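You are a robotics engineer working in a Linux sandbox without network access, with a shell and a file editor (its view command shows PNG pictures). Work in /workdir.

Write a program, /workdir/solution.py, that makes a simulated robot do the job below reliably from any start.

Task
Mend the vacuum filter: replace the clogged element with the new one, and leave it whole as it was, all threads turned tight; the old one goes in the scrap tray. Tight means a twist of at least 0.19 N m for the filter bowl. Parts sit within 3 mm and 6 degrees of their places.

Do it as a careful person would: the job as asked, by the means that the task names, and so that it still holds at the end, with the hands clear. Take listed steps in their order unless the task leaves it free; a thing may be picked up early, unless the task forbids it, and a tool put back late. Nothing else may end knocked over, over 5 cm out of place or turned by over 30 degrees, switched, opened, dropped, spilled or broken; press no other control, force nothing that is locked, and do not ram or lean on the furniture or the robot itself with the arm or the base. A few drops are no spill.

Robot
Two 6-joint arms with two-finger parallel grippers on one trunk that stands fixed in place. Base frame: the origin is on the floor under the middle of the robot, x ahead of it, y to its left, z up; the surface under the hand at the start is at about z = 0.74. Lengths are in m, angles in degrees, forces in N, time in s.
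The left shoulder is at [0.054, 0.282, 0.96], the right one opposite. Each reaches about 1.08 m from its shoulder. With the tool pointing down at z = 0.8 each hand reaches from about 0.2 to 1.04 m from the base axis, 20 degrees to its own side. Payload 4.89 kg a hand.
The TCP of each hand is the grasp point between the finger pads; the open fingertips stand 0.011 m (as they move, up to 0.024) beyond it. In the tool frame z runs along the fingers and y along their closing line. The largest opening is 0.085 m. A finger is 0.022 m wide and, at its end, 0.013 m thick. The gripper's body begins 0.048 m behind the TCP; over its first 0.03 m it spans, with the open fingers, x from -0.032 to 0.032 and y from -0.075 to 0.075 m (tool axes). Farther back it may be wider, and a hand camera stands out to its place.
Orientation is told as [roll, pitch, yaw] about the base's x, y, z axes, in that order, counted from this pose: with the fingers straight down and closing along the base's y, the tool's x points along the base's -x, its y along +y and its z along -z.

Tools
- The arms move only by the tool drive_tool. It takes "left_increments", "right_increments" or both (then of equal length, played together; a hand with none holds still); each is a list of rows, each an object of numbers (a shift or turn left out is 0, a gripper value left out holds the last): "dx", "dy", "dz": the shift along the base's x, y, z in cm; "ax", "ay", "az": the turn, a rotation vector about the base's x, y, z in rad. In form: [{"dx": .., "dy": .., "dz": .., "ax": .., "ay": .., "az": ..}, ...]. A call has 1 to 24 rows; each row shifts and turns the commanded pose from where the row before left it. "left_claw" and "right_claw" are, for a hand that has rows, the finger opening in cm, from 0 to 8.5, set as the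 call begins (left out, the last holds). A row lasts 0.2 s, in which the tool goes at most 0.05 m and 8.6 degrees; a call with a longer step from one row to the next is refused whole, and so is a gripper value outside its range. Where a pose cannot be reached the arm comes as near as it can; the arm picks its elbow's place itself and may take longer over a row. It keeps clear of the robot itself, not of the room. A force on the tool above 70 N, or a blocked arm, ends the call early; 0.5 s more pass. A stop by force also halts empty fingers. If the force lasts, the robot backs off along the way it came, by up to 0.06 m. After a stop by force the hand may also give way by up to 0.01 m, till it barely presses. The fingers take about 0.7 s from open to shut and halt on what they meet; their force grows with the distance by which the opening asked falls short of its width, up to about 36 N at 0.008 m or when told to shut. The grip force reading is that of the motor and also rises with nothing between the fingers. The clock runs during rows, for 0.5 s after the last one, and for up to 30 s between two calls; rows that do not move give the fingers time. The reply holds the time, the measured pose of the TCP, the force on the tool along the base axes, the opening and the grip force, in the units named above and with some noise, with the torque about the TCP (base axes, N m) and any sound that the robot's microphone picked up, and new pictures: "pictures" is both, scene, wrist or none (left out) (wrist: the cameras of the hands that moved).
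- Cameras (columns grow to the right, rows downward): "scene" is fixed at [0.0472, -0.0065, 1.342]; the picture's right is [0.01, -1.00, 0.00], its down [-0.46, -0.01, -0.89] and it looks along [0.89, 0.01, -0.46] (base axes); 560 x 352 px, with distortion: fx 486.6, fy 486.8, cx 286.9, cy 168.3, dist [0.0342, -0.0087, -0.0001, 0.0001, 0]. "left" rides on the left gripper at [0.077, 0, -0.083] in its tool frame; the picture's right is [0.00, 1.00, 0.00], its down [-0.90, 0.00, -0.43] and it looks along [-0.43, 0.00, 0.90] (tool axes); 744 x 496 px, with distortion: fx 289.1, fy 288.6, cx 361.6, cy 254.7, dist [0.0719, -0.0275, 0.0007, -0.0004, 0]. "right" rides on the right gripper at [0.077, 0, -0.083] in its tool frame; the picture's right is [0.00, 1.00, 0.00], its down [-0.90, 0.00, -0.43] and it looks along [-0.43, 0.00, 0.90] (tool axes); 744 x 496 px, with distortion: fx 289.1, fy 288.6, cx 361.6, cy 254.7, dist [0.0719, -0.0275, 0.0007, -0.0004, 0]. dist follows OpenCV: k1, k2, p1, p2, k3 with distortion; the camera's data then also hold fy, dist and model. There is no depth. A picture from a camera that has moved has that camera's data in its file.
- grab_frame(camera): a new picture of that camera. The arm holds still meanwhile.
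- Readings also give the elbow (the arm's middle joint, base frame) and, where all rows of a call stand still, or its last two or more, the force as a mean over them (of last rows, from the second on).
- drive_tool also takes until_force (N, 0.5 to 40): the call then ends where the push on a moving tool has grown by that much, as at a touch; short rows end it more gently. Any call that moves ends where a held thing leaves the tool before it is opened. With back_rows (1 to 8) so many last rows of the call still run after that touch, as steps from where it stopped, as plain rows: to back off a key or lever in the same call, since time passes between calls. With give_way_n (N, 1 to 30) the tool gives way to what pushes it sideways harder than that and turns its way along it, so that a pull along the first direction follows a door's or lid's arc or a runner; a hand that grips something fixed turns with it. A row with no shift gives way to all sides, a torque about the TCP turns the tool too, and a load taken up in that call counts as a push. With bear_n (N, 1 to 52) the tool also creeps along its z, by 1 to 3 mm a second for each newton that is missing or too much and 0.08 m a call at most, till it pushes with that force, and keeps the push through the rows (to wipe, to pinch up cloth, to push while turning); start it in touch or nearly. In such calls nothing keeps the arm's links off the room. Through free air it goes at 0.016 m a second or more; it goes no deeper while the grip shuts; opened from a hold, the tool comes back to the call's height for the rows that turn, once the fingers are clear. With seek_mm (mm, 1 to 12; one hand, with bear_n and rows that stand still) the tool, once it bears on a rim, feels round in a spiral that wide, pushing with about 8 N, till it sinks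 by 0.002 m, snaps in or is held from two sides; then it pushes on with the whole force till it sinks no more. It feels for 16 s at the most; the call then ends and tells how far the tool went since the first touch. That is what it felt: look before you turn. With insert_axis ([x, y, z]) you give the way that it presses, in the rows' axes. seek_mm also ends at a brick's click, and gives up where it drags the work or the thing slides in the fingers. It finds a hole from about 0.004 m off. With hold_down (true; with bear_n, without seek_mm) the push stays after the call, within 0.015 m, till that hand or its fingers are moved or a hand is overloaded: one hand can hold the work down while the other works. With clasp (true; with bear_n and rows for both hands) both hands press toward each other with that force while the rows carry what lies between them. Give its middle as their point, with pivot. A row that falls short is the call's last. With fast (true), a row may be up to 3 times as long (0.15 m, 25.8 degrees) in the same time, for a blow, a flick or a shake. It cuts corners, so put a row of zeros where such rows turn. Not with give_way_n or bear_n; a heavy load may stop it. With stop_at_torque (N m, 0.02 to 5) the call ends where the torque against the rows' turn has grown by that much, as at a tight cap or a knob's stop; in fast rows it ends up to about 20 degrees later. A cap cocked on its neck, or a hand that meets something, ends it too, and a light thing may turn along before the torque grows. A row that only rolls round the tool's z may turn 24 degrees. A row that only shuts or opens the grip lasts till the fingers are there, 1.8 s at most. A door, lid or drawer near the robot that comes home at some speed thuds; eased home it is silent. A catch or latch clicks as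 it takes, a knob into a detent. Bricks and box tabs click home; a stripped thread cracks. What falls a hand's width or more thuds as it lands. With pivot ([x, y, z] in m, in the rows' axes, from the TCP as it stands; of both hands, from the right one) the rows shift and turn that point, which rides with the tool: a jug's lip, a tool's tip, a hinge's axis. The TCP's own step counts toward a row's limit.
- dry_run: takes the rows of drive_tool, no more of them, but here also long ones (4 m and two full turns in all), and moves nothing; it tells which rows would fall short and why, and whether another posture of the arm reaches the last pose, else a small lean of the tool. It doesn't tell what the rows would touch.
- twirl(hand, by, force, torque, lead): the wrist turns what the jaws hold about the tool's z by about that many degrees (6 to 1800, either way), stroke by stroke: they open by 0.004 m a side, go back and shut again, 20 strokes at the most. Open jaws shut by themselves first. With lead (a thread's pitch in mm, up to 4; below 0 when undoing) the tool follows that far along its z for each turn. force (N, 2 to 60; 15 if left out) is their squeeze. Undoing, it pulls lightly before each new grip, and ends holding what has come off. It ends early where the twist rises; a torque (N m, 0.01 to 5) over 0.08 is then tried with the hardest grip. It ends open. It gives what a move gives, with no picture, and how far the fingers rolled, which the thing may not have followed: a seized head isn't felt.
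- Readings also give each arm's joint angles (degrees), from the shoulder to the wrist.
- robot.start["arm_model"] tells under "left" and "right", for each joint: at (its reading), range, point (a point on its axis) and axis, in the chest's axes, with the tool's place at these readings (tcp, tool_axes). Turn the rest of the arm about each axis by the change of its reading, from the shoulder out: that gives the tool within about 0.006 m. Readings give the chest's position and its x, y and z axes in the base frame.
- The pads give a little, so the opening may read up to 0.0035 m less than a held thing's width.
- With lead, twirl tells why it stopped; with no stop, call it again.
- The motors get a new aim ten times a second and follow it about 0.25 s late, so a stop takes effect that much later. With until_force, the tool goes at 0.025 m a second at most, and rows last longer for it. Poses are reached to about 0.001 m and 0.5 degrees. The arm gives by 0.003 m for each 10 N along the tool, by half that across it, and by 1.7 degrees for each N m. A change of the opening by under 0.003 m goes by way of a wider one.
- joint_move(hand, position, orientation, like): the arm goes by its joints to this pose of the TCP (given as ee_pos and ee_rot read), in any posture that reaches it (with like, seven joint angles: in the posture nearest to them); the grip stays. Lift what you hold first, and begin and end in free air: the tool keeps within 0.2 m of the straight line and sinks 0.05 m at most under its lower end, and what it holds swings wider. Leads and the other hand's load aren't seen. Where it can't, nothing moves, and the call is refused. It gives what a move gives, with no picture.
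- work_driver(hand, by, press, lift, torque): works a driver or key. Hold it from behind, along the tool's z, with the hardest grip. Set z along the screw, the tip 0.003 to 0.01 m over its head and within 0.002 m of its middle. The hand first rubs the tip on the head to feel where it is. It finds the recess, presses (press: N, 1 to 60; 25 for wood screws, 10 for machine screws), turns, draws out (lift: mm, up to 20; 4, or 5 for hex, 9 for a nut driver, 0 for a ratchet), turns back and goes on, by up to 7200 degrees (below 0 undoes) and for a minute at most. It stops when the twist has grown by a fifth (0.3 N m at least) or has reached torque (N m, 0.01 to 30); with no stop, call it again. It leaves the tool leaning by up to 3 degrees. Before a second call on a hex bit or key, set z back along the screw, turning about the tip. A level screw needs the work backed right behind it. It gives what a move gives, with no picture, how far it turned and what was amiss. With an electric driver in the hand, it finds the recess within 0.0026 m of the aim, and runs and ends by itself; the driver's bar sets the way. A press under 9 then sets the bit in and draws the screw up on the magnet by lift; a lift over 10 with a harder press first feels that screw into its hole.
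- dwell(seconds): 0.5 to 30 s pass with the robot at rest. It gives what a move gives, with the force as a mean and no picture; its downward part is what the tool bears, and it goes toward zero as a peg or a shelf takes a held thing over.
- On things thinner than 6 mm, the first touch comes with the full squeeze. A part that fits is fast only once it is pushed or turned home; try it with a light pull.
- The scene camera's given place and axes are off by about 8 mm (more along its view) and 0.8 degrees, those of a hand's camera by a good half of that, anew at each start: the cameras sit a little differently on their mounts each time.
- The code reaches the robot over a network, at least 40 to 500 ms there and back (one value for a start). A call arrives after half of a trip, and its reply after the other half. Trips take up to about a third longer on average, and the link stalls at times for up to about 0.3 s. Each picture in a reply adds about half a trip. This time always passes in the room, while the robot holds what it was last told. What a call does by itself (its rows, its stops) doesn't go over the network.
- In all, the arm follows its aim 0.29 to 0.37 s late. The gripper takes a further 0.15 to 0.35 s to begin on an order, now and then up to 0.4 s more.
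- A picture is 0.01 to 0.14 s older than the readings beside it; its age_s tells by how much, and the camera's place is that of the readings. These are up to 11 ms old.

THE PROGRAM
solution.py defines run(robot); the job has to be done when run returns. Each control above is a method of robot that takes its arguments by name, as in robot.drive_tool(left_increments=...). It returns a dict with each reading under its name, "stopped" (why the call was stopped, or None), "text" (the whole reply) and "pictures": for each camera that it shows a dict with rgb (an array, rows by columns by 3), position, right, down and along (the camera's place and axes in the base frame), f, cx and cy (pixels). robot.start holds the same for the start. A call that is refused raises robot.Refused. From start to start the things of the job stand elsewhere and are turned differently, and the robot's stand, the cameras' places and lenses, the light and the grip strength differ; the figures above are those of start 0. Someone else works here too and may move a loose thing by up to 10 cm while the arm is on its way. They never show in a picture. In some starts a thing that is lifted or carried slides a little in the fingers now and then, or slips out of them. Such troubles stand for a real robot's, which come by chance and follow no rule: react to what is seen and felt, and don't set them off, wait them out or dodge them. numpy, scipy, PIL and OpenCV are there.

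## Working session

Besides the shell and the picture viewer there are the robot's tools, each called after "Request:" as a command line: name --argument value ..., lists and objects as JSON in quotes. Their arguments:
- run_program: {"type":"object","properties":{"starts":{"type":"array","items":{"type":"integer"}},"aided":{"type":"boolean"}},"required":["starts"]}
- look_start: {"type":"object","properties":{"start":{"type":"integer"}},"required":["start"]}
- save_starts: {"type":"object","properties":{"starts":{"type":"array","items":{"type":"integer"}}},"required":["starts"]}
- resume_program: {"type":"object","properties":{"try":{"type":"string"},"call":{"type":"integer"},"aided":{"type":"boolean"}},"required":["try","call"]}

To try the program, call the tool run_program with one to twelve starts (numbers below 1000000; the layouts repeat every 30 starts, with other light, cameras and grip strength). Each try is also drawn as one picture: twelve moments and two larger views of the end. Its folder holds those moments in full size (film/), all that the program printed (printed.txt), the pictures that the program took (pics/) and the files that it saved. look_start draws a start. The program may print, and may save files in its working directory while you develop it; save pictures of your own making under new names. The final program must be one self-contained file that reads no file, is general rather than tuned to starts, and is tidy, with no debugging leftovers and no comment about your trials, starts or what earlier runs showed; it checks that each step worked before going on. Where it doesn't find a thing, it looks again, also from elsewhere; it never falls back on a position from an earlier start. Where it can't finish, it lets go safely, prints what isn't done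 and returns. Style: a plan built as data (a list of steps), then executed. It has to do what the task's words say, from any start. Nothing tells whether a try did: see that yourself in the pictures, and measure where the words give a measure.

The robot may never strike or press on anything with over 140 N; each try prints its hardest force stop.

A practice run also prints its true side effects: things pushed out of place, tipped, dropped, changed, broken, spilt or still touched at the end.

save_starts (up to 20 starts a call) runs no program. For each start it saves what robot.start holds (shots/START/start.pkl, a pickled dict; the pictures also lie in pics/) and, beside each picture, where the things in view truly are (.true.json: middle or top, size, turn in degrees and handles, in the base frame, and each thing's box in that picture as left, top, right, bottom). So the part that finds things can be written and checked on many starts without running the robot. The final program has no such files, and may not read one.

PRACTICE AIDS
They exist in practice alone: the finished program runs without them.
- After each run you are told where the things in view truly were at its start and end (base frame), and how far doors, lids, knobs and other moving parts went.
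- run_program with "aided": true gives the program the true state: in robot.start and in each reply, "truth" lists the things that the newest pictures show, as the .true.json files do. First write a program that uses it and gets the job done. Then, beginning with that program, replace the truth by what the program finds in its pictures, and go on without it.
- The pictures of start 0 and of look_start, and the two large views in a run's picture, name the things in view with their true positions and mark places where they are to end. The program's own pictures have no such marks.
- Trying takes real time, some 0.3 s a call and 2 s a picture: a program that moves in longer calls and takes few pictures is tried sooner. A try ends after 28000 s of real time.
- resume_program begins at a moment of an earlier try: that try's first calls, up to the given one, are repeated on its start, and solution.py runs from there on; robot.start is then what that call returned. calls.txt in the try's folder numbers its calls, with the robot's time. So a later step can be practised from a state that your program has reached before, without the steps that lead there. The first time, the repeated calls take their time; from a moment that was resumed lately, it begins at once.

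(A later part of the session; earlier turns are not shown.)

```bash
cd /workdir; sed -n 520,1100p dev/core.py
```

```text
    def axes(self):
        return tool_axes(*self.reading("ee_rot")[::-1])

    @property
    def gap(self):
        return self.reading("finger_gap")

    def measured(self):
        roll, pitch, yaw = self.reading("ee_rot")
        return self.stance(self.position, yaw, pitch) + [0, 0, 0, 0, 0, roll]

    def wrist(self, stance):
        """The arm's heading, the wrist's first joint and the end of the forearm at a stance."""
        along = tool_axes(*stance[3:])[:, 2]
        centre = stance[:3] - self.WRIST_BACK * along
        offset = math.asin(min(1.0, self.WRIST_ASIDE / apart(centre, self.shoulder)))
        heading = math.radians(bearing(centre - self.shoulder)) + self.sign * offset
        across = np.array([-math.sin(heading), math.cos(heading), 0.0])
        joint = centre - self.WRIST_OUT * unit(np.cross(along, across))
        return math.degrees(heading), joint, joint + self.sign * self.WRIST_ASIDE * across

    def stance(self, position, yaw, pitch=0.0):
        """A stance, with its yaw wound the way that the wrist can go."""
        heading, _, _ = self.wrist(np.array([*position, yaw, pitch, 0.0]))
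        return np.array([*position, heading + wrap(yaw - heading), pitch, 0.0])

    def spare_reach(self, stance):
        """Below 0 where the arm would be overstretched or folded against the trunk."""
        _, _, forearm = self.wrist(stance)
        return min(self.STRETCHED - np.linalg.norm(forearm - self.shoulder), apart(forearm, self.shoulder) - self.FOLDED)

    def solids(self, gap):
        """The gripper's body, links and pads and what they hold, as points in the tool frame."""
        tip, inner = fingertip(gap), gap / 2
        solids = [block((-0.032, 0.032), (-0.075, 0.075), (-0.06, -0.048))]
        for side in (-1, 1):
            solids.append(block((-0.011, 0.011), (side * inner, side * (inner + 0.014)), (tip - 0.036, tip), spacing=0.008))
            solids.append(block((-0.018, 0.018), (side * inner, side * (inner + 0.03)), (-0.048, tip - 0.036)))
        if self.load:
            part, middle, axis = self.load
            angle, radius, height = lattice(np.linspace(0, 2 * np.pi, 13), [0, part.radius], [-0.5, 0.5]).T
            axes = np.array([np.cross([0, 1, 0], axis), [0, 1, 0], axis])
            solids.append(on_part(middle[None], axes, angle, radius, height * part.height)[0])
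        return solids

    def bulk(self, stance, gap):
        """Points all over the hand, its load and the wrist, in the room."""
        points = np.vstack([*self.solids(gap), self.UPPER_PARTS]) @ tool_axes(*stance[3:]).T + stance[:3]
        _, joint, forearm = self.wrist(stance)
        return np.vstack([points, joint + self.JOINT, forearm + self.JOINT])

    def rows(self, stances, stride, turn):
        """The way through the stances, as the stances passed and the rows between them."""
        path = [self.aim]
        for goal in stances:
            change = goal - path[-1]
            count = max(1, math.ceil(np.linalg.norm(change[:3]) / stride), math.ceil(np.linalg.norm(change[3:]) / turn))
            path.extend(np.linspace(path[-1], goal, count + 1)[1:])
        rows = []
        for a, b in zip(path, path[1:]):
            spin = Rotation.from_matrix(tool_axes(*b[3:]) @ tool_axes(*a[3:]).T).as_rotvec()
            rows.append(dict(zip(("dx", "dy", "dz", "ax", "ay", "az"), map(float, [*100 * (b - a)[:3], *spin]))))
        return path[1:], rows

    def can_go(self, stances):
        _, rows = self.rows(stances, 0.2, 45)
        try:
            return "would fall short" not in self.robot.dry_run(**{f"{self.side}_increments": rows})["text"]
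        except self.robot.Refused:
            return False

    def drive(self, *stances, opening=None, **feel):
        """Go through the stances; tells whether a touch or a twist named in feel ended it early."""
        path, rows = self.rows(stances, 0.02 if self.load else 0.04, 8.3)
        if opening is not None:
            feel[f"{self.side}_claw"] = 100 * min(opening, self.WIDE)
        for first in range(0, len(rows), 24):
            self.reply = self.robot.drive_tool(**{f"{self.side}_increments": rows[first:first + 24]}, **feel)
            self.aim = path[first:first + 24][-1].copy()
            stopped = self.reply["stopped"] or ""
            fell_short = "out of reach" in self.reply["text"]
            if fell_short or "now the measured one" in stopped:
                self.aim = self.measured()
            elif stopped or "bear_n" in feel:
                self.aim[2] = self.position[2]
            elif np.linalg.norm(self.reading("ft_force")) < 2.5:
                drift = self.measured() - self.aim
                self.aim += drift * np.where(np.abs(drift) > [0.003] * 3 + [0.7] * 3, 1.0, 0.25)
            if self.load and ("left the tool" in stopped or self.gap < self.load.part.radius):
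                name, self.load = self.load.part.name, None
                raise Trouble(f"{name} slipped out of the fingers")
            if fell_short or (stopped and not any(words in stopped for words in ("asked", "bears again"))):
                raise Trouble(f"the {self.side} hand was held up: {stopped or 'out of reach'}")
            if stopped:
                return True
        return False

    def shut_on(self, part):
        self.drive(self.aim, self.aim, opening=0.0)
        if abs(self.gap + 0.002 - 2 * part.radius) > 0.006:
            gap = self.gap
            self.let_go(part)
            raise Trouble(f"the fingers closed to {gap:.3f} m, which is not on {part.name}")

    def let_go(self, part):
        self.load = None
        self.drive(self.aim, opening=2 * part.radius + 0.016)

    def look(self):
        return View(self.robot.grab_frame(camera=self.side)["pictures"][self.side], self)


# ---------------------------------------------------------------- the job

HIGH, LOWEST_EMPTY, HEADROOM = 1.1, BENCH + 0.12, 0.028
LOOKOUTS = [(0.45, -0.1), (0.72, -0.15), (0.45, -0.4), (0.45, 0.15), (0.68, 0.05)]
PITCHES = (-25, 68)
TIGHT = 0.36
ASIDE, TRAY, SEAT = "aside", "tray", "seat"


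class Job:
    """The robot's two hands, of which one works at a time, and what it knows."""

    def __init__(self, robot):
        self.hands = [Hand(robot, "right"), Hand(robot, "left")]
        self.hand = self.hands[0]
        self.scene = Scene()
        self.surveyed = False
        self.last_place = {}
        self.thread = self.screwed = self.twist = 0.0

    # ---- getting about

    def clear_height(self, stance, gap):
        """How high the TCP must be over a stance to keep the hand well clear of everything."""
        if self.scene.leaflet is None:
            return HIGH
        points = self.hand.bulk(stance, gap)
        tops = np.maximum(self.scene.relief(points, 0.014), self.scene.clutter(points))
        return max(stance[2] + (tops - points[:, 2]).max() + HEADROOM, 0.0 if self.hand.load else LOWEST_EMPTY)

    def rise(self):
        lift = self.clear_height(self.hand.aim, self.hand.gap) - self.hand.aim[2]
        if lift > 0.003:
            self.hand.drive(raised(self.hand.aim, lift))

    def travel(self, goal, opening=None):
        """Go to a stance, or to the clear height above it, over whatever is in the way."""
        hand = self.hand
        self.rise()
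        path = np.array([hand.aim, *hand.rows([goal], 0.018 if hand.load else 0.03, 8)[0]])
        floor = [self.clear_height(stance, max(hand.gap, opening or 0.0)) for stance in path]
        path[:, 2] = np.maximum(path[:, 2], maximum_filter1d(floor, 3))
        hand.drive(*path, np.r_[goal[:2], max(goal[2], floor[-1]), goal[3:]], opening=opening)

    def awkwardness(self, stance, gap, without):
        spare = self.hand.spare_reach(stance)
        if spare < 0:
            return math.inf
        points = self.hand.bulk(stance, gap)
        touching, close, unknown = (max(0.0, (tops - points[:, 2]).max()) for tops in (
            self.scene.relief(points, 0.002, without), self.scene.relief(points, 0.012, without), self.scene.clutter(points)))
        return 1000 * max(0.0, touching - 0.001) + 60 * close + 20 * unknown + 30 * max(0.0, 0.015 - spare)

    def choose(self, options, without=None):
        """Of options (cost, stances, opening), the roomiest that the arm can go through."""
        costs = [cost + sum(self.awkwardness(stance, opening, without) for stance in stances)
                 for cost, stances, opening in options]
        for index in np.argsort(costs)[:15]:
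            if costs[index] < math.inf and self.hand.can_go(options[index][1]):
                return options[index][1:]
        raise Trouble(f"the {self.hand.side} hand cannot get there")

    def park(self):
        self.travel(self.hand.stance([0.42, 0.45 * self.hand.sign, HIGH], 0), Hand.WIDE)

    def take_hand_for(self, *places):
        """Go on with the hand at work if it reaches these places, else with the one that does better."""
        def reach(hand):
            return min(0.0, *(hand.spare_reach(hand.stance([*place[:2], LOWEST_EMPTY], 0)) for place in places))

        best = max(self.hands, key=lambda hand: reach(hand) + 0.001 * (hand is self.hand))
        if best is not self.hand:
            self.park()
            self.hand = best
        if best.filter_site is None:
            self.calibrate(self.look_at(self.scene.seat, 0.28, (-35, 35)))
        self.scene.filter = best.filter_site

    # ---- looking

    def look_at(self, target, distance, turns):
        """Views from a distance with the fingers pointing at target, one for each turn of the hand."""
        options = []
        for swing, pitch in product((0, 30, -30, 60, -60, 90, -90), (0, -15, 15, -30)):
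            yaws = self.scene.filter[2] + swing + np.array(turns)
            stances = [self.hand.stance(target - distance * tool_axes(yaw, pitch)[:, 2], yaw, pitch) for yaw in yaws]
            stances.sort(key=lambda stance: abs(stance[3] - self.hand.aim[3] - 360 * np.sign(self.hand.aim[3] - yaws.mean())))
            options.append((abs(swing) / 90 + abs(pitch) / 15, stances, Hand.WIDE))
        views = []
        for stance in self.choose(options)[0]:
            self.travel(stance, Hand.WIDE)
            views.append(self.hand.look())
        return views

    def calibrate(self, far_views):
        views = far_views + self.look_at(self.scene.seat, 0.115, (-85, -30, 30, 85))
        self.hand.filter_site = self.scene.filter = fit_mount(self.hand, views, self.scene.filter)

    def survey(self):
        """Find the filter, the tray and the leaflet from above, and calibrate the camera."""
        scene, views = self.scene, []
        scene.leaflet = None
        for self.hand in self.hands[::-1]:
            self.park()
        for x, y in LOOKOUTS:
            self.travel(self.hand.stance([x, y, HIGH], 0))
            views.append(self.hand.look())
            site, fit = find_site(FILTER_MARKS, views, [0.65, 0, 0], 0.5)
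            if fit > 0.2:
                break
        else:
            raise Trouble("the filter was not found")
        site[2] = bearing(site) + wrap(2 * (site[2] - bearing(site))) / 2
        for across in (-0.1, 0.1, -0.3, 0.3):
            stance = self.hand.stance(to_world(site, [[0, across, HIGH - BENCH]])[0], site[2])
            while self.hand.spare_reach(stance) < 0.01 and apart(stance, LOOKOUTS[0]) > 0.03:
                stance[:2] += 0.02 * unit(LOOKOUTS[0] - stance[:2])
            self.travel(stance)
            views.append(self.hand.look())
            if across > 0:
                (tray, tray_fit), (leaflet, leaflet_fit) = (find_site(marks, views, site, 0.45)
                                                            for marks in (TRAY_MARKS, LEAFLET_MARKS))
                if tray_fit > 0.5 and leaflet_fit > 0.2:
                    break
        else:
            raise Trouble("the tray or the leaflet was not found")
        scene.filter, scene.tray, scene.leaflet = site, tray, leaflet
        scene.poses = {part: resting(part, scene.seat) for part in (BOWL, OLD)}
        scene.note(views)
        self.calibrate(views)
        scene.note(views)
        self.last_place = dict.fromkeys((BOWL, OLD, NEW), scene.seat)
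        for pose in self.leads_in(NEW, views)[:1]:
            scene.poses[NEW] = pose
        self.surveyed = True

    def leads_in(self, part, views):
        """Poses in wide views that may be the part's, other than those of the other parts."""
        spots = self.scene.suspects(views)
        for other, pose in self.scene.poses.items():
            if other is not part and not (part is BOWL and apart(pose, self.scene.filter) < 0.01):
                spots = spots[apart(spots, pose) > 0.02]
        return [pose for pose, fit in likely_poses(part, views, spots, 12)[:3] if fit > 0.35]

    def leads(self, part):
        """Where to look closely for a part: where it was, then wherever wider and wider looks suggest."""
        if part in self.scene.poses:
            yield self.scene.poses[part]
            self.scene.poses.pop(part, None)
        sweep = to_world(self.scene.filter, [[0, -0.3, 0], [0, 0.3, 0], [-0.05, 0, 0], [0.25, -0.35, 0], [0.25, 0.35, 0]])
        for middle in [np.array([*self.last_place[part][:2], BENCH]), *sweep]:
            self.take_hand_for(middle)
            try:
                views = self.look_at(middle, 0.3, (-45, 45))
            except Trouble:
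                continue
            self.scene.note(views)
            yield from self.leads_in(part, views)

    def locate(self, part, bound_for):
        """Measure a part's pose afresh, with the hand that can take it to where it is bound."""
        for lead in self.leads(part):
            self.take_hand_for(lead, bound_for)
            views = self.look_at(lead[:3], 0.05 + part.height / 2 + 0.02, (-45, 45))
            self.scene.note(views)
            spots = self.scene.ground(lead[:3] + block((-0.02, 0.02), (-0.02, 0.02), (0, 0), spacing=0.004))
            pose, fit = measure(part, views, [lead] + [pose for pose, _ in likely_poses(part, views, spots, 5)[:2]])
            if fit > 0.45:
                self.scene.poses[part], self.last_place[part] = pose, pose[:3]
                return pose
        raise Trouble(f"{part.name} was not found")

    def spot_of(self, place):
        return self.scene.tray if place == TRAY else self.scene.filter

    def on_filter(self, pose):
        return apart(pose, self.scene.filter) < 0.008 and tilt(pose) < 12

    def is_at(self, part, place):
        """Look whether a part is at its place."""
        pose = self.locate(part, self.spot_of(place))
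        lift = pose[2] - resting(part, self.scene.ground(pose[:3]), pose[3:])[2]
        if place == TRAY:
            return covers(self.scene.tray, TRAY_HALF, pose, -part.radius) and lift < 0.01
        if place == ASIDE:
            return apart(pose, self.scene.filter) > 0.085 and tilt(pose) < 6 and lift < 0.004
        return self.on_filter(pose) and lift < 0.005 + (THREAD_LENGTH + 0.004 if part is BOWL else 0.0)

    # ---- handling

    def grasps(self, part, pose, righting):
        """Options for gripping a part across its axis such that it can be pitched upright afterwards."""
        lean, facing = tilt(pose) if tilt(pose) > 3 else 0.0, self.scene.filter[2]
        if not lean:
            ways = [(facing + swing, pitch, 0.0, abs(swing) / 120 + abs(pitch) / 8)
                    for swing, pitch in product(range(-90, 91, 15), (0, -12, 12, -22))]
        else:
            ends = [(bearing(pose[3:]), lean)] + ([] if part is BOWL else [(bearing(-pose[3:]), 180 - lean)])
            ways = [(top + turn + skew, pitch, sense * angle * righting, abs(skew) / 8 + abs(pitch) / 20)
                    for (top, angle), (turn, sense), skew, pitch in
                    product(ends, ((180, 1), (0, -1)), (0, -8, 8), (0, -12, -24, 12, 24, 45, 66))]
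        options = []
        for (yaw, pitch, turn, cost), slack in product(ways, (0.022, 0.011)):
            if PITCHES[0] <= pitch + turn <= PITCHES[1]:
                upward = pose[3:] * (1 if part is BOWL or turn == 0 else -np.sign(turn * math.cos(math.radians(yaw - bearing(pose[3:])))))
                point = pose[:3] + (part.grip_height - part.height / 2) * upward * (0.6 if lean > 45 else 1.0)
                point[2] = max(point[2], self.scene.ground(point)[2] + fingertip(2 * part.radius) + 0.006)
                stance = self.hand.stance(point, yaw, pitch)
                options.append((cost + (slack < 0.02), [raised(stance, 0.08), stance], 2 * part.radius + slack))
        return options

    def pick(self, part, righting):
        hand, pose = self.hand, self.scene.poses[part]
        (_, stance), opening = self.choose(self.grasps(part, pose, righting), part)
        self.travel(stance, opening)
        now, fit = climb(likeness(part, [hand.look()], 0.0013, 32), pose, [0.002, 0.002, 0, 0, 0, 0])
        if fit < 0.35 or apart(now, pose) > 0.005:
            raise Trouble(f"{part.name} is no longer where it was")
        shift = (now - pose) / 3
        if hand.drive(stance + shift, until_force=5):
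            raise Trouble(f"a finger met something on the way down to {part.name}")
        hand.shut_on(part)
        self.hold(part, pose + shift)

    def hold(self, part, pose):
        hand = self.hand
        middle, axis = (np.array([pose[:3] - hand.position, pose[3:]]) @ hand.axes) * [1, 0, 1]
        hand.load = Load(part, middle, unit(axis))
        self.scene.poses.pop(part)
        self.scene.bare |= (apart(self.scene.cells, pose) < part.radius + 0.02) & (apart(pose, self.scene.filter) > 0.05)

    def upright_pitch(self):
        """The pitch at which the held part stands upright."""
        part, _, axis = self.hand.load
        pitch = math.degrees(math.atan2(axis[0], -axis[2]))
        return pitch if part is BOWL or PITCHES[0] - 5 <= pitch <= PITCHES[1] + 5 else wrap(pitch + 180)

    def put(self, place):
        """Carry the held part to a place, lower it till it touches and let go."""
        hand, scene, (part, middle, axis) = self.hand, self.scene, self.hand.load
        pitch = hand.aim[4] if place == TRAY else self.upright_pitch()
        self.rise()
        for _ in range(3):
            if place != SEAT:
                scene.note([hand.look()])
            if place == ASIDE:
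                spots = scene.free_spots(part, hand.aim)
            elif place == TRAY:
                offsets = lattice([-0.02, 0, 0.02], [-0.025, 0, 0.025], [TRAY_FLOOR])
                spots = list(zip(20 * apart(offsets, [0, 0]), to_world(scene.tray, offsets)))
            else:
                spots = [(0.0, scene.seat + THREAD_LENGTH * UP * (part is BOWL))]
            options = []
            for (cost, spot), swing in product(spots, range(-150, 151, 30)):
                yaw = scene.filter[2] + swing
                axes = tool_axes(yaw, pitch)
                stance = hand.stance(resting(part, spot, axes @ axis)[:3] - axes @ middle, yaw, pitch)
                cost += abs(swing) / 200 + abs(stance[3] - hand.aim[3]) / 300
                options.append((cost, [raised(stance, 0.06), stance], 2 * part.radius + 0.016))
            (_, stance), _ = self.choose(options)
            arrived = apart(stance, hand.aim) < 0.02
            self.travel(stance)
            if arrived or place != TRAY:
                break
        if not hand.drive(raised(stance, -0.012), until_force=4):
            raise Trouble(f"{part.name} met nothing where it should have touched down")
        if place == SEAT:
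            self.screwed = 0.0
            for feel in ({"bear_n": 8}, {"bear_n": 10, "seek_mm": 5}):
                if hand.position[2] > stance[2] + 0.004:
                    hand.drive(*[hand.aim] * 8, insert_axis=[0, 0, -1], **feel)
        axes = tool_axes(*stance[3:])
        scene.poses[part] = np.r_[stance[:3] + axes @ middle, axes @ axis * (1 if part is BOWL else np.sign((axes @ axis)[2]) or 1)]
        hand.let_go(part)
        self.rise()

    def bring(self, part, place):
        """Take a part toward its place; one that has toppled is stood up on the bench first."""
        pose = self.scene.poses[part]
        if part is BOWL and self.on_filter(pose):
            self.unscrew()
        else:
            self.pick(part, righting=place != TRAY)
        try:
            self.put(ASIDE if place == SEAT and abs(self.upright_pitch()) > 25 else place)
        finally:
            self.last_place[part] = self.hand.position

    def regrip_bowl(self, lift, swing):
        """Grip the bowl on its neck anew, lift above its seat, with the hand swung from the front."""
        hand = self.hand
        stance = hand.stance(self.scene.seat + (BOWL.grip_height + lift) * UP, self.scene.filter[2] + swing)
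        if hand.aim[2] > stance[2] + 0.015 or apart(hand.aim, stance) > 0.006:
            self.travel(stance, Hand.WIDE)
            if hand.drive(stance, until_force=5):
                raise Trouble("a finger met something on the way down to the bowl")
        else:
            hand.let_go(BOWL)
            hand.drive(stance)
        hand.shut_on(BOWL)
        return stance

    def unscrew(self):
        """Undo the bowl by half turns till a light pull lifts it; ends holding it."""
        hand, lift = self.hand, max(0.0, self.scene.poses[BOWL][2] - resting(BOWL, self.scene.seat)[2])
        for stroke in range(1, 13):
            stance = self.regrip_bowl(min(lift, THREAD_LENGTH), -90) + [0, 0, THREAD_PITCH / 2, 180, 0, 0]
            lift += THREAD_PITCH / 2
            hand.drive(stance)
            if not hand.drive(raised(stance, 0.012), until_force=6):
                self.thread, self.twist = max(self.thread, 180.0 * stroke), 0.0
                return self.hold(BOWL, resting(BOWL, hand.position - BOWL.grip_height * UP))
        raise Trouble("the bowl does not come off")

    def screw_on(self):
        """Run the bowl down by half turns under a light push, then twist it tight in small steps."""
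        hand = self.hand
        if not self.on_filter(self.scene.poses[BOWL]):
            return self.bring(BOWL, SEAT)
        for _ in range(12):
            stance = self.regrip_bowl(max(0.0, THREAD_LENGTH - THREAD_PITCH * self.screwed / 360), 90)
            stopped = hand.drive(stance - [0, 0, 0, 180, 0, 0], bear_n=5, stop_at_torque=0.15)
            self.screwed += stance[3] - hand.aim[3]
            if not stopped:
                continue
            twists = [0.0]
            while len(twists) < 20 and min(twists[-2:]) < TIGHT and twists[-1] < 1.4 * TIGHT:
                hand.drive(hand.aim - [0, 0, 0, 1.2, 0, 0])
                twists.append(hand.reading("moment")[2])
            self.screwed += 1.2 * len(twists)
            if twists[-1] >= TIGHT:
                break
        else:
            raise Trouble("the bowl turns without getting tight")
        hand.let_go(BOWL)
        self.rise()
        if self.screwed < self.thread - 400:
            self.bring(BOWL, ASIDE)
            raise Trouble("the bowl jammed before it was home")
        self.twist = twists[-1]
        self.scene.poses[BOWL] = resting(BOWL, self.scene.seat)

    def is_tight(self):
        return self.is_at(BOWL, SEAT) and self.twist >= TIGHT

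    def is_surveyed(self):
        return self.surveyed

    def is_clear(self):
        return all(hand.position[2] > HIGH - 0.02 and hand.gap > 0.08 for hand in self.hands)

    def make_safe(self):
        """After trouble: stand what is held on the bench, open the fingers and go up."""
        if self.hand.load:
            try:
                self.put(ASIDE)
            except Trouble:
                if self.hand.load:
                    self.hand.drive(np.r_[self.hand.aim[:2], BENCH, self.hand.aim[3:]], until_force=4)
        self.hand.load = None
        self.hand.drive(self.hand.aim, opening=self.hand.gap + 0.014)
        self.rise()


# ---------------------------------------------------------------- the plan

Step = namedtuple("Step", "goal check action details")
PLAN = [
    Step("find the filter, the tray and the leaflet", Job.is_surveyed, Job.survey, ()),
    Step("unscrew the bowl and stand it aside", Job.is_at, Job.bring, (BOWL, ASIDE)),
    Step("put the clogged element in the scrap tray", Job.is_at, Job.bring, (OLD, TRAY)),
    Step("seat the new element", Job.is_at, Job.bring, (NEW, SEAT)),
    Step("put the bowl back on its neck", Job.is_at, Job.bring, (BOWL, SEAT)),
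    Step("screw the bowl tight", Job.is_tight, Job.screw_on, ()),
    Step("take the hands away", Job.is_clear, Job.park, ()),
]
TRIES = 8


def carry_out(job, step, troubles):
    """Act till the step's check passes; tells whether it did."""
    for _ in range(TRIES):
        try:
            if step.check(job, *step.details):
                return True
            step.action(job, *step.details)
        except troubles as trouble:
            print(f"Trouble while trying to {step.goal}: {trouble}.")
            try:
                job.make_safe()
            except troubles as further:
                print(f"Trouble while letting go: {further}.")
    return False


def run(robot):
    job, troubles = Job(robot), (Trouble, robot.Refused)
    for number, step in enumerate(PLAN):
        if not carry_out(job, step, troubles):
            carry_out(job, PLAN[-1], troubles)
            print("Not done: " + "; ".join(left.goal for left in PLAN[number:-1]) + ".")
            return
    print(f"Done: the new element is in, the old one in the tray, the bowl tight at {job.twist:.2f} N m.")
```

```bash
cd /workdir; cat dev/tail.py; cat dev/build.sh; cat dev/drop.py; cat dev/o2.py; cat dev/hc.py; cat dev/hw.py; cat dev/py
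```

```text
# ================= dev instrumentation =================
import pickle, time, builtins, traceback
LOG = open('log.txt', 'w')
def log(*a): builtins.print(*a, file=LOG, flush=True)
def print(*a): log('PRINT', *a); builtins.print(*a)
def rd(x, n=4): return np.round(np.asarray(x, float), n).tolist()
DEV = dict(job=None, n=0, calls=0, truth={}, hook=None)
NAMES = {BOWL: 'filter bowl', OLD: 'clogged element', NEW: 'new element'}
class Proxy:
    def __init__(s, r): s.r = r; s.Refused = r.Refused; s.start = r.start
    def drive_tool(s, **k):
        if DEV['calls'] > DEV.get('cap', 420): raise SystemError('cap')
        if DEV['hook']:
            r = DEV['hook'](s.r, k)
            if r is not None: return r
        r = s.r.drive_tool(**k); DEV['calls'] += 1; side = 'left' if 'left_increments' in k else 'right'; g = lambda n: r.get(f'{side}_{n}')
        o = {a: b for a, b in k.items() if 'incr' not in a}
        log(f"  {DEV['calls']} {side[0]} t={r['clock']} n={len(k[side+'_increments'])} {o or ''} p={g('ee_pos')} r={g('ee_rot')} F={g('ft_force')} M={g('moment')} gap={g('finger_gap')}")
        extra = [l for l in r['text'].split('\n') if not l.startswith(('clock', 'left_', 'right_', 'chest', 'right joints', 'left joints', 'stops so far'))]
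        if extra: log('      TEXT', [e.replace("the force on the tool changed by as much as was asked; the commanded pose now lies on the row's line, as far along as the tool got", 'TOUCH')[:260] for e in extra])
        return r
    def dry_run(s, **k):
        r = s.r.dry_run(**k); DEV['calls'] += 1
        if 'would fall short' in r['text']: log('      DRY', r['text'][:300].replace('\n', ' | '))
        return r
    def grab_frame(s, **k):
        r = s.r.grab_frame(**k); DEV['calls'] += 1; DEV['n'] += 1; h = DEV['job'].hand; t = r.get('truth')
        if isinstance(t, dict): t = t['things']
        for x in t or []: DEV['truth'][x['name']] = x
        p = dict(r['pictures'][k['camera']]); p['jpg'] = cv2.imencode('.png', p.pop('rgb'))[1]
        sc = DEV['job'].scene
        pickle.dump(dict(pic=p, pos=h.position, R=h.axes, gap=h.gap, truth=t, mount=h.mount, tints=list(h.tints), side=h.side, load=h.load and (h.load.part.name, h.load.middle, h.load.axis),
                         sites=(sc.filter, sc.tray, sc.leaflet)), open(f"v{DEV['n']:03d}.pkl", 'wb'))
        log(f"  {DEV['calls']} VIEW v{DEV['n']:03d}")
        return r
def tr(part):
    t = DEV['truth'].get(NAMES[part]); return t and (t['centre'], 'tilt', t['tilt'], 'yaw', t['yaw'])
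def watch(name, show):
    f = globals()[name]
    def g(*a, **k):
        t0 = time.time(); r = f(*a, **k); log(f'   * {name} {time.time()-t0:.1f}s', show(a, r)); return r
    globals()[name] = g
watch('find_site', lambda a, r: ({id(FILTER_MARKS): 'filter', id(TRAY_MARKS): 'tray', id(LEAFLET_MARKS): 'leaflet'}[id(a[0])], rd(r[0], 3), round(r[1], 2)))
watch('fit_mount', lambda a, r: (rd(r), rd(a[0].mount * 1000, 1), tr(OLD)))
watch('measure', lambda a, r: (a[0].name, rd(r[0][:3]), rd(r[0][3:], 2), 'tilt', round(tilt(r[0])), 'fit', round(r[1], 2), 'TRUE', tr(a[0])))
watch('likely_poses', lambda a, r: (a[0].name, len(a[2]), [(rd(p[:3], 3), round(tilt(p)), round(q, 2)) for p, q in r[:4]]))
def method(name, show=None):
    f = getattr(Job, name)
    def g(s, *a, **k):
        if not show: log('>>', name, *[getattr(x, 'name', x) for x in a if not isinstance(x, list)]); return f(s, *a, **k)
        t0 = time.time(); r = f(s, *a, **k); log(f'   * {name} {time.time()-t0:.1f}s', show(s, a, r)); return r
    setattr(Job, name, g)
for n in ('pick', 'put', 'unscrew', 'make_safe', 'calibrate'): method(n)
method('choose', lambda s, a, r: (len(a[0]), rd(r[0][-1][:5], 3), round(r[1], 3), 'awk', round(s.awkwardness(r[0][-1], r[1], a[1] if len(a) > 1 else None), 2)))
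method('hold', lambda s, a, r: (rd(s.hand.load.middle), rd(s.hand.load.axis, 2)))
_init = Job.__init__
def init(s, r): _init(s, r); DEV['job'] = s
Job.__init__ = init
_carry = carry_out
def carry_out(job, step, troubles): log('==== STEP', step.goal); return _carry(job, step, troubles)
_run = run
def run(robot):
    t0 = time.process_time()
    try: _run(Proxy(robot))
    except SystemError: log('CAP')
    except Exception: log(traceback.format_exc()); raise
    log('cpu', time.process_time() - t0)
#!/bin/sh
# dev build: core + instrumentation (+ optional extra)
cd /workdir; cat dev/core.py dev/tail.py $1 > solution.py; python -m py_compile solution.py

# ---- dev: emulate a slip at a random point of a carry
import json
def inject(choose_part):
    """choose_part(name, nth carry) -> bool"""
    rng = np.random.default_rng(); seen = {}
    def hook(r, k):
        job = DEV['job']; h = job.hand; key = f'{h.side}_increments'
        if not h.load or 'until_force' in k or len(k[key]) < 8 or f'{h.side}_claw' in k: return None
        part = h.load.part; seen[part] = seen.get(part, 0) + 1
        if not choose_part(part, seen[part]): return None
        rows = k[key]; moving = [i for i, w in enumerate(rows) if abs(w['dx']) + abs(w['dy']) > 0.3]
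        if len(moving) < 3: return None
        cut = int(rng.choice(moving)); cut = max(1, cut)
        r.drive_tool(**{key: rows[:cut]})
        r.drive_tool(**{key: (rows[cut:] + [{}] * 3)[:3], f'{h.side}_claw': 100 * (2 * part.radius + 0.004)})
        out = r.drive_tool(**{key: [{}], f'{h.side}_claw': 0})
        out['stopped'] = 'stopped in row 1: the held thing left the tool; the commanded pose is now the measured one'
        log('INJECTED SLIP', part.name, 'row', cut, 'of', len(rows), out[f'{h.side}_ee_pos'])
        return out
    DEV['hook'] = hook
"""offline helpers for core.py + vNNN.pkl"""
import sys, pickle, glob, cv2, numpy as np
sys.path.insert(0,'/workdir/dev')
import core
from core import *
from sheet import sheet
NAMES = {BOWL: 'filter bowl', OLD: 'clogged element', NEW: 'new element'}
PARTS = {p.name:p for p in NAMES}
class FH(Hand):
    position=None; axes=None; gap=None
    def __init__(s,d):
        s.position,s.axes,s.gap=d['pos'],d['R'],d['gap']; s.mount=np.array(d['mount']); s.tints=list(d['tints']); s.side=d['side']
        s.load=d['load'] and Load(PARTS[d['load'][0]],*d['load'][1:])
def raw(run,n): return pickle.load(open(glob.glob(f'/workdir/runs/{run}/**/v{n:03d}.pkl',recursive=True)[0],'rb'))
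def load(run,n,mount=None):
    d=raw(run,n); p=dict(d['pic']); p['rgb']=cv2.imdecode(p['jpg'],1); h=FH(d)
    if mount is not None: h.mount=mount
    v=View(p,h); v.d=d
    m=cv2.initUndistortRectifyMap(v.lens,np.array(p['dist'],float),None,v.lens,p['rgb'].shape[1::-1],cv2.CV_32FC1)
    v.rgb=cv2.remap(p['rgb'],*m,cv2.INTER_LINEAR)
    t=d['truth']; v.truth={x['name']:x for x in t or []}
    return v
def crop(v,centre,half=0.06,size=420,poses=(),m=None,gain=1.0):
    c=v.pixels(np.array(centre,float)); r=half*v.lens[0,0]/np.linalg.norm(centre-v.eye)
    s=size/(2*r); M=np.array([[s,0,size/2-s*c[0]],[0,s,size/2-s*c[1]]])
    if m:
        v.read(m,np.zeros((1,1,3))); a=v.maps[m]; lo,hi=np.nanpercentile(cv2.warpAffine(a,M,(size,size)),[1,99]); src=np.dstack([np.nan_to_num(np.clip((a-lo)/(hi-lo),0,1))*255]*3).astype(np.uint8)
    else: src=np.clip(v.rgb*float(gain),0,255).astype(np.uint8)
    im=cv2.warpAffine(src,M,(size,size),flags=cv2.INTER_CUBIC)
    for part,pose,col in poses:
        pose=np.array(pose,float)[None]; axes,dist,lev=sight_frame(pose,v.eye)
        for b in part.bands:
            a,h,ra,ax,w=outline(b,dist,lev,48); pts=v.pixels(on_part(pose,axes,a,b.radius+b.rounding*ra,h+b.rounding*ax))[0]
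            for p,ww in zip(pts,w[0]):
                if ww>0: cv2.circle(im,tuple(int(x) for x in M@[*p,1]),1,col,-1)
    return np.ascontiguousarray(im[...,::-1])
"""close harness"""
from o2 import *
import multiprocessing as mp, time
cv2.setNumThreads(1)
S=pickle.load(open('/workdir/dev/close.pkl','rb'))
def one(i):
    it=S[i]; part=PARTS[it['part']]; vs=[load(it['run'],n) for n in it['close']]
    sc=Scene(); sc.filter,sc.tray,sc.leaflet=it['sites']; rng=np.random.default_rng(i)
    def go(part):
        lead=resting(part,sc.ground(it['lead'][:3]+rng.normal(0,0.004,3)))
        p,f=measure(part,vs,sc.ground(lead[:3]+block((-0.02,0.02),(-0.02,0.02),(0,0),spacing=0.005))); return p,f if has_colour(part,p,vs) else f-1
    pose,fit=go(part); others=[]
    for o in NAMES:
        t=it['all'].get(NAMES[o])
        if o is not part and o is not BOWL and OTH and i%2 and not (t and apart(t['centre'],it['lead'])<0.06): others.append((o.name[4:7],round(float(go(o)[1]),2)))
    head=f"{i:3} {part.name[4:7]} {'filter' if apart(it['lead'],sc.filter)<0.05 else 'tray' if covers(sc.tray,TRAY_HALF,it['lead']) else '':6}"
    if it['pose'] is None: return f"{head} NEG fit {fit:.2f} tilt {tilt(pose):.0f} {others}"
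    true=it['pose']; e=(pose-true)[:3]*1000; d=pose[3:]@true[3:]; ang=np.degrees(np.arccos(np.clip(d if part is BOWL else abs(d),-1,1)))
    return f"{head} t{tilt(true):3.0f} z{true[2]:.3f} fit {fit:.2f} exy {np.hypot(*e[:2]):.1f} ez {e[2]:.1f} ang {ang:.0f} {others}"+('  <<<<' if np.hypot(*e[:2])>2.5 or ang>6 or fit<0.42 else '')
OTH='-o' in sys.argv
if __name__=='__main__':
    ids=[int(a) for a in sys.argv[1:] if a!='-o'] or range(len(S))
    with mp.Pool(2) as P:
        for r in sorted(P.map(one,ids),key=lambda l:l[4:]): print(r,flush=True)
"""wide harness"""
from o2 import *
import multiprocessing as mp, time
cv2.setNumThreads(1)
S=pickle.load(open('/workdir/dev/set.pkl','rb'))
def one(i):
    it=S[i]; part=PARTS[it['part']]; vs=[load(it['run'],n) for n in it['wide']]; t0=time.time()
    found=likely_poses(part,vs,flat_poses(part,it['spots'].astype(float)),12); true=np.array(it['pose'])
    good=[f for p,f in found if apart(p,true)<0.015]; bad=[(p,f) for p,f in found if apart(p,true)>=0.025]
    def what(p):
        d={k:apart(p,t['centre']) for k,t in it['all'].items() if 'centre' in t}; d['filter']=apart(p,it['sites'][0]); k=min(d,key=d.get); return k[:12] if d[k]<0.1 else 'none'
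    return i,part.name[4:7],it['truth']['tilt'],round(max(good,default=-1),2),[(what(p),round(tilt(p)),round(float(f),2)) for p,f in bad[:2]],round(time.time()-t0)
if __name__=='__main__':
    ids=[int(a) for a in sys.argv[1:]] or range(len(S))
    with mp.Pool(2) as P:
        for r in P.imap(one,ids): print(*r,'  <<<<' if r[3]<0.1+max([b[2] for b in r[4]],default=0) else '',flush=True)
#!/bin/sh
OMP_NUM_THREADS=1 OPENBLAS_NUM_THREADS=1 PYTHONPATH=/workdir/dev:$PYTHONPATH exec python "$@"
```

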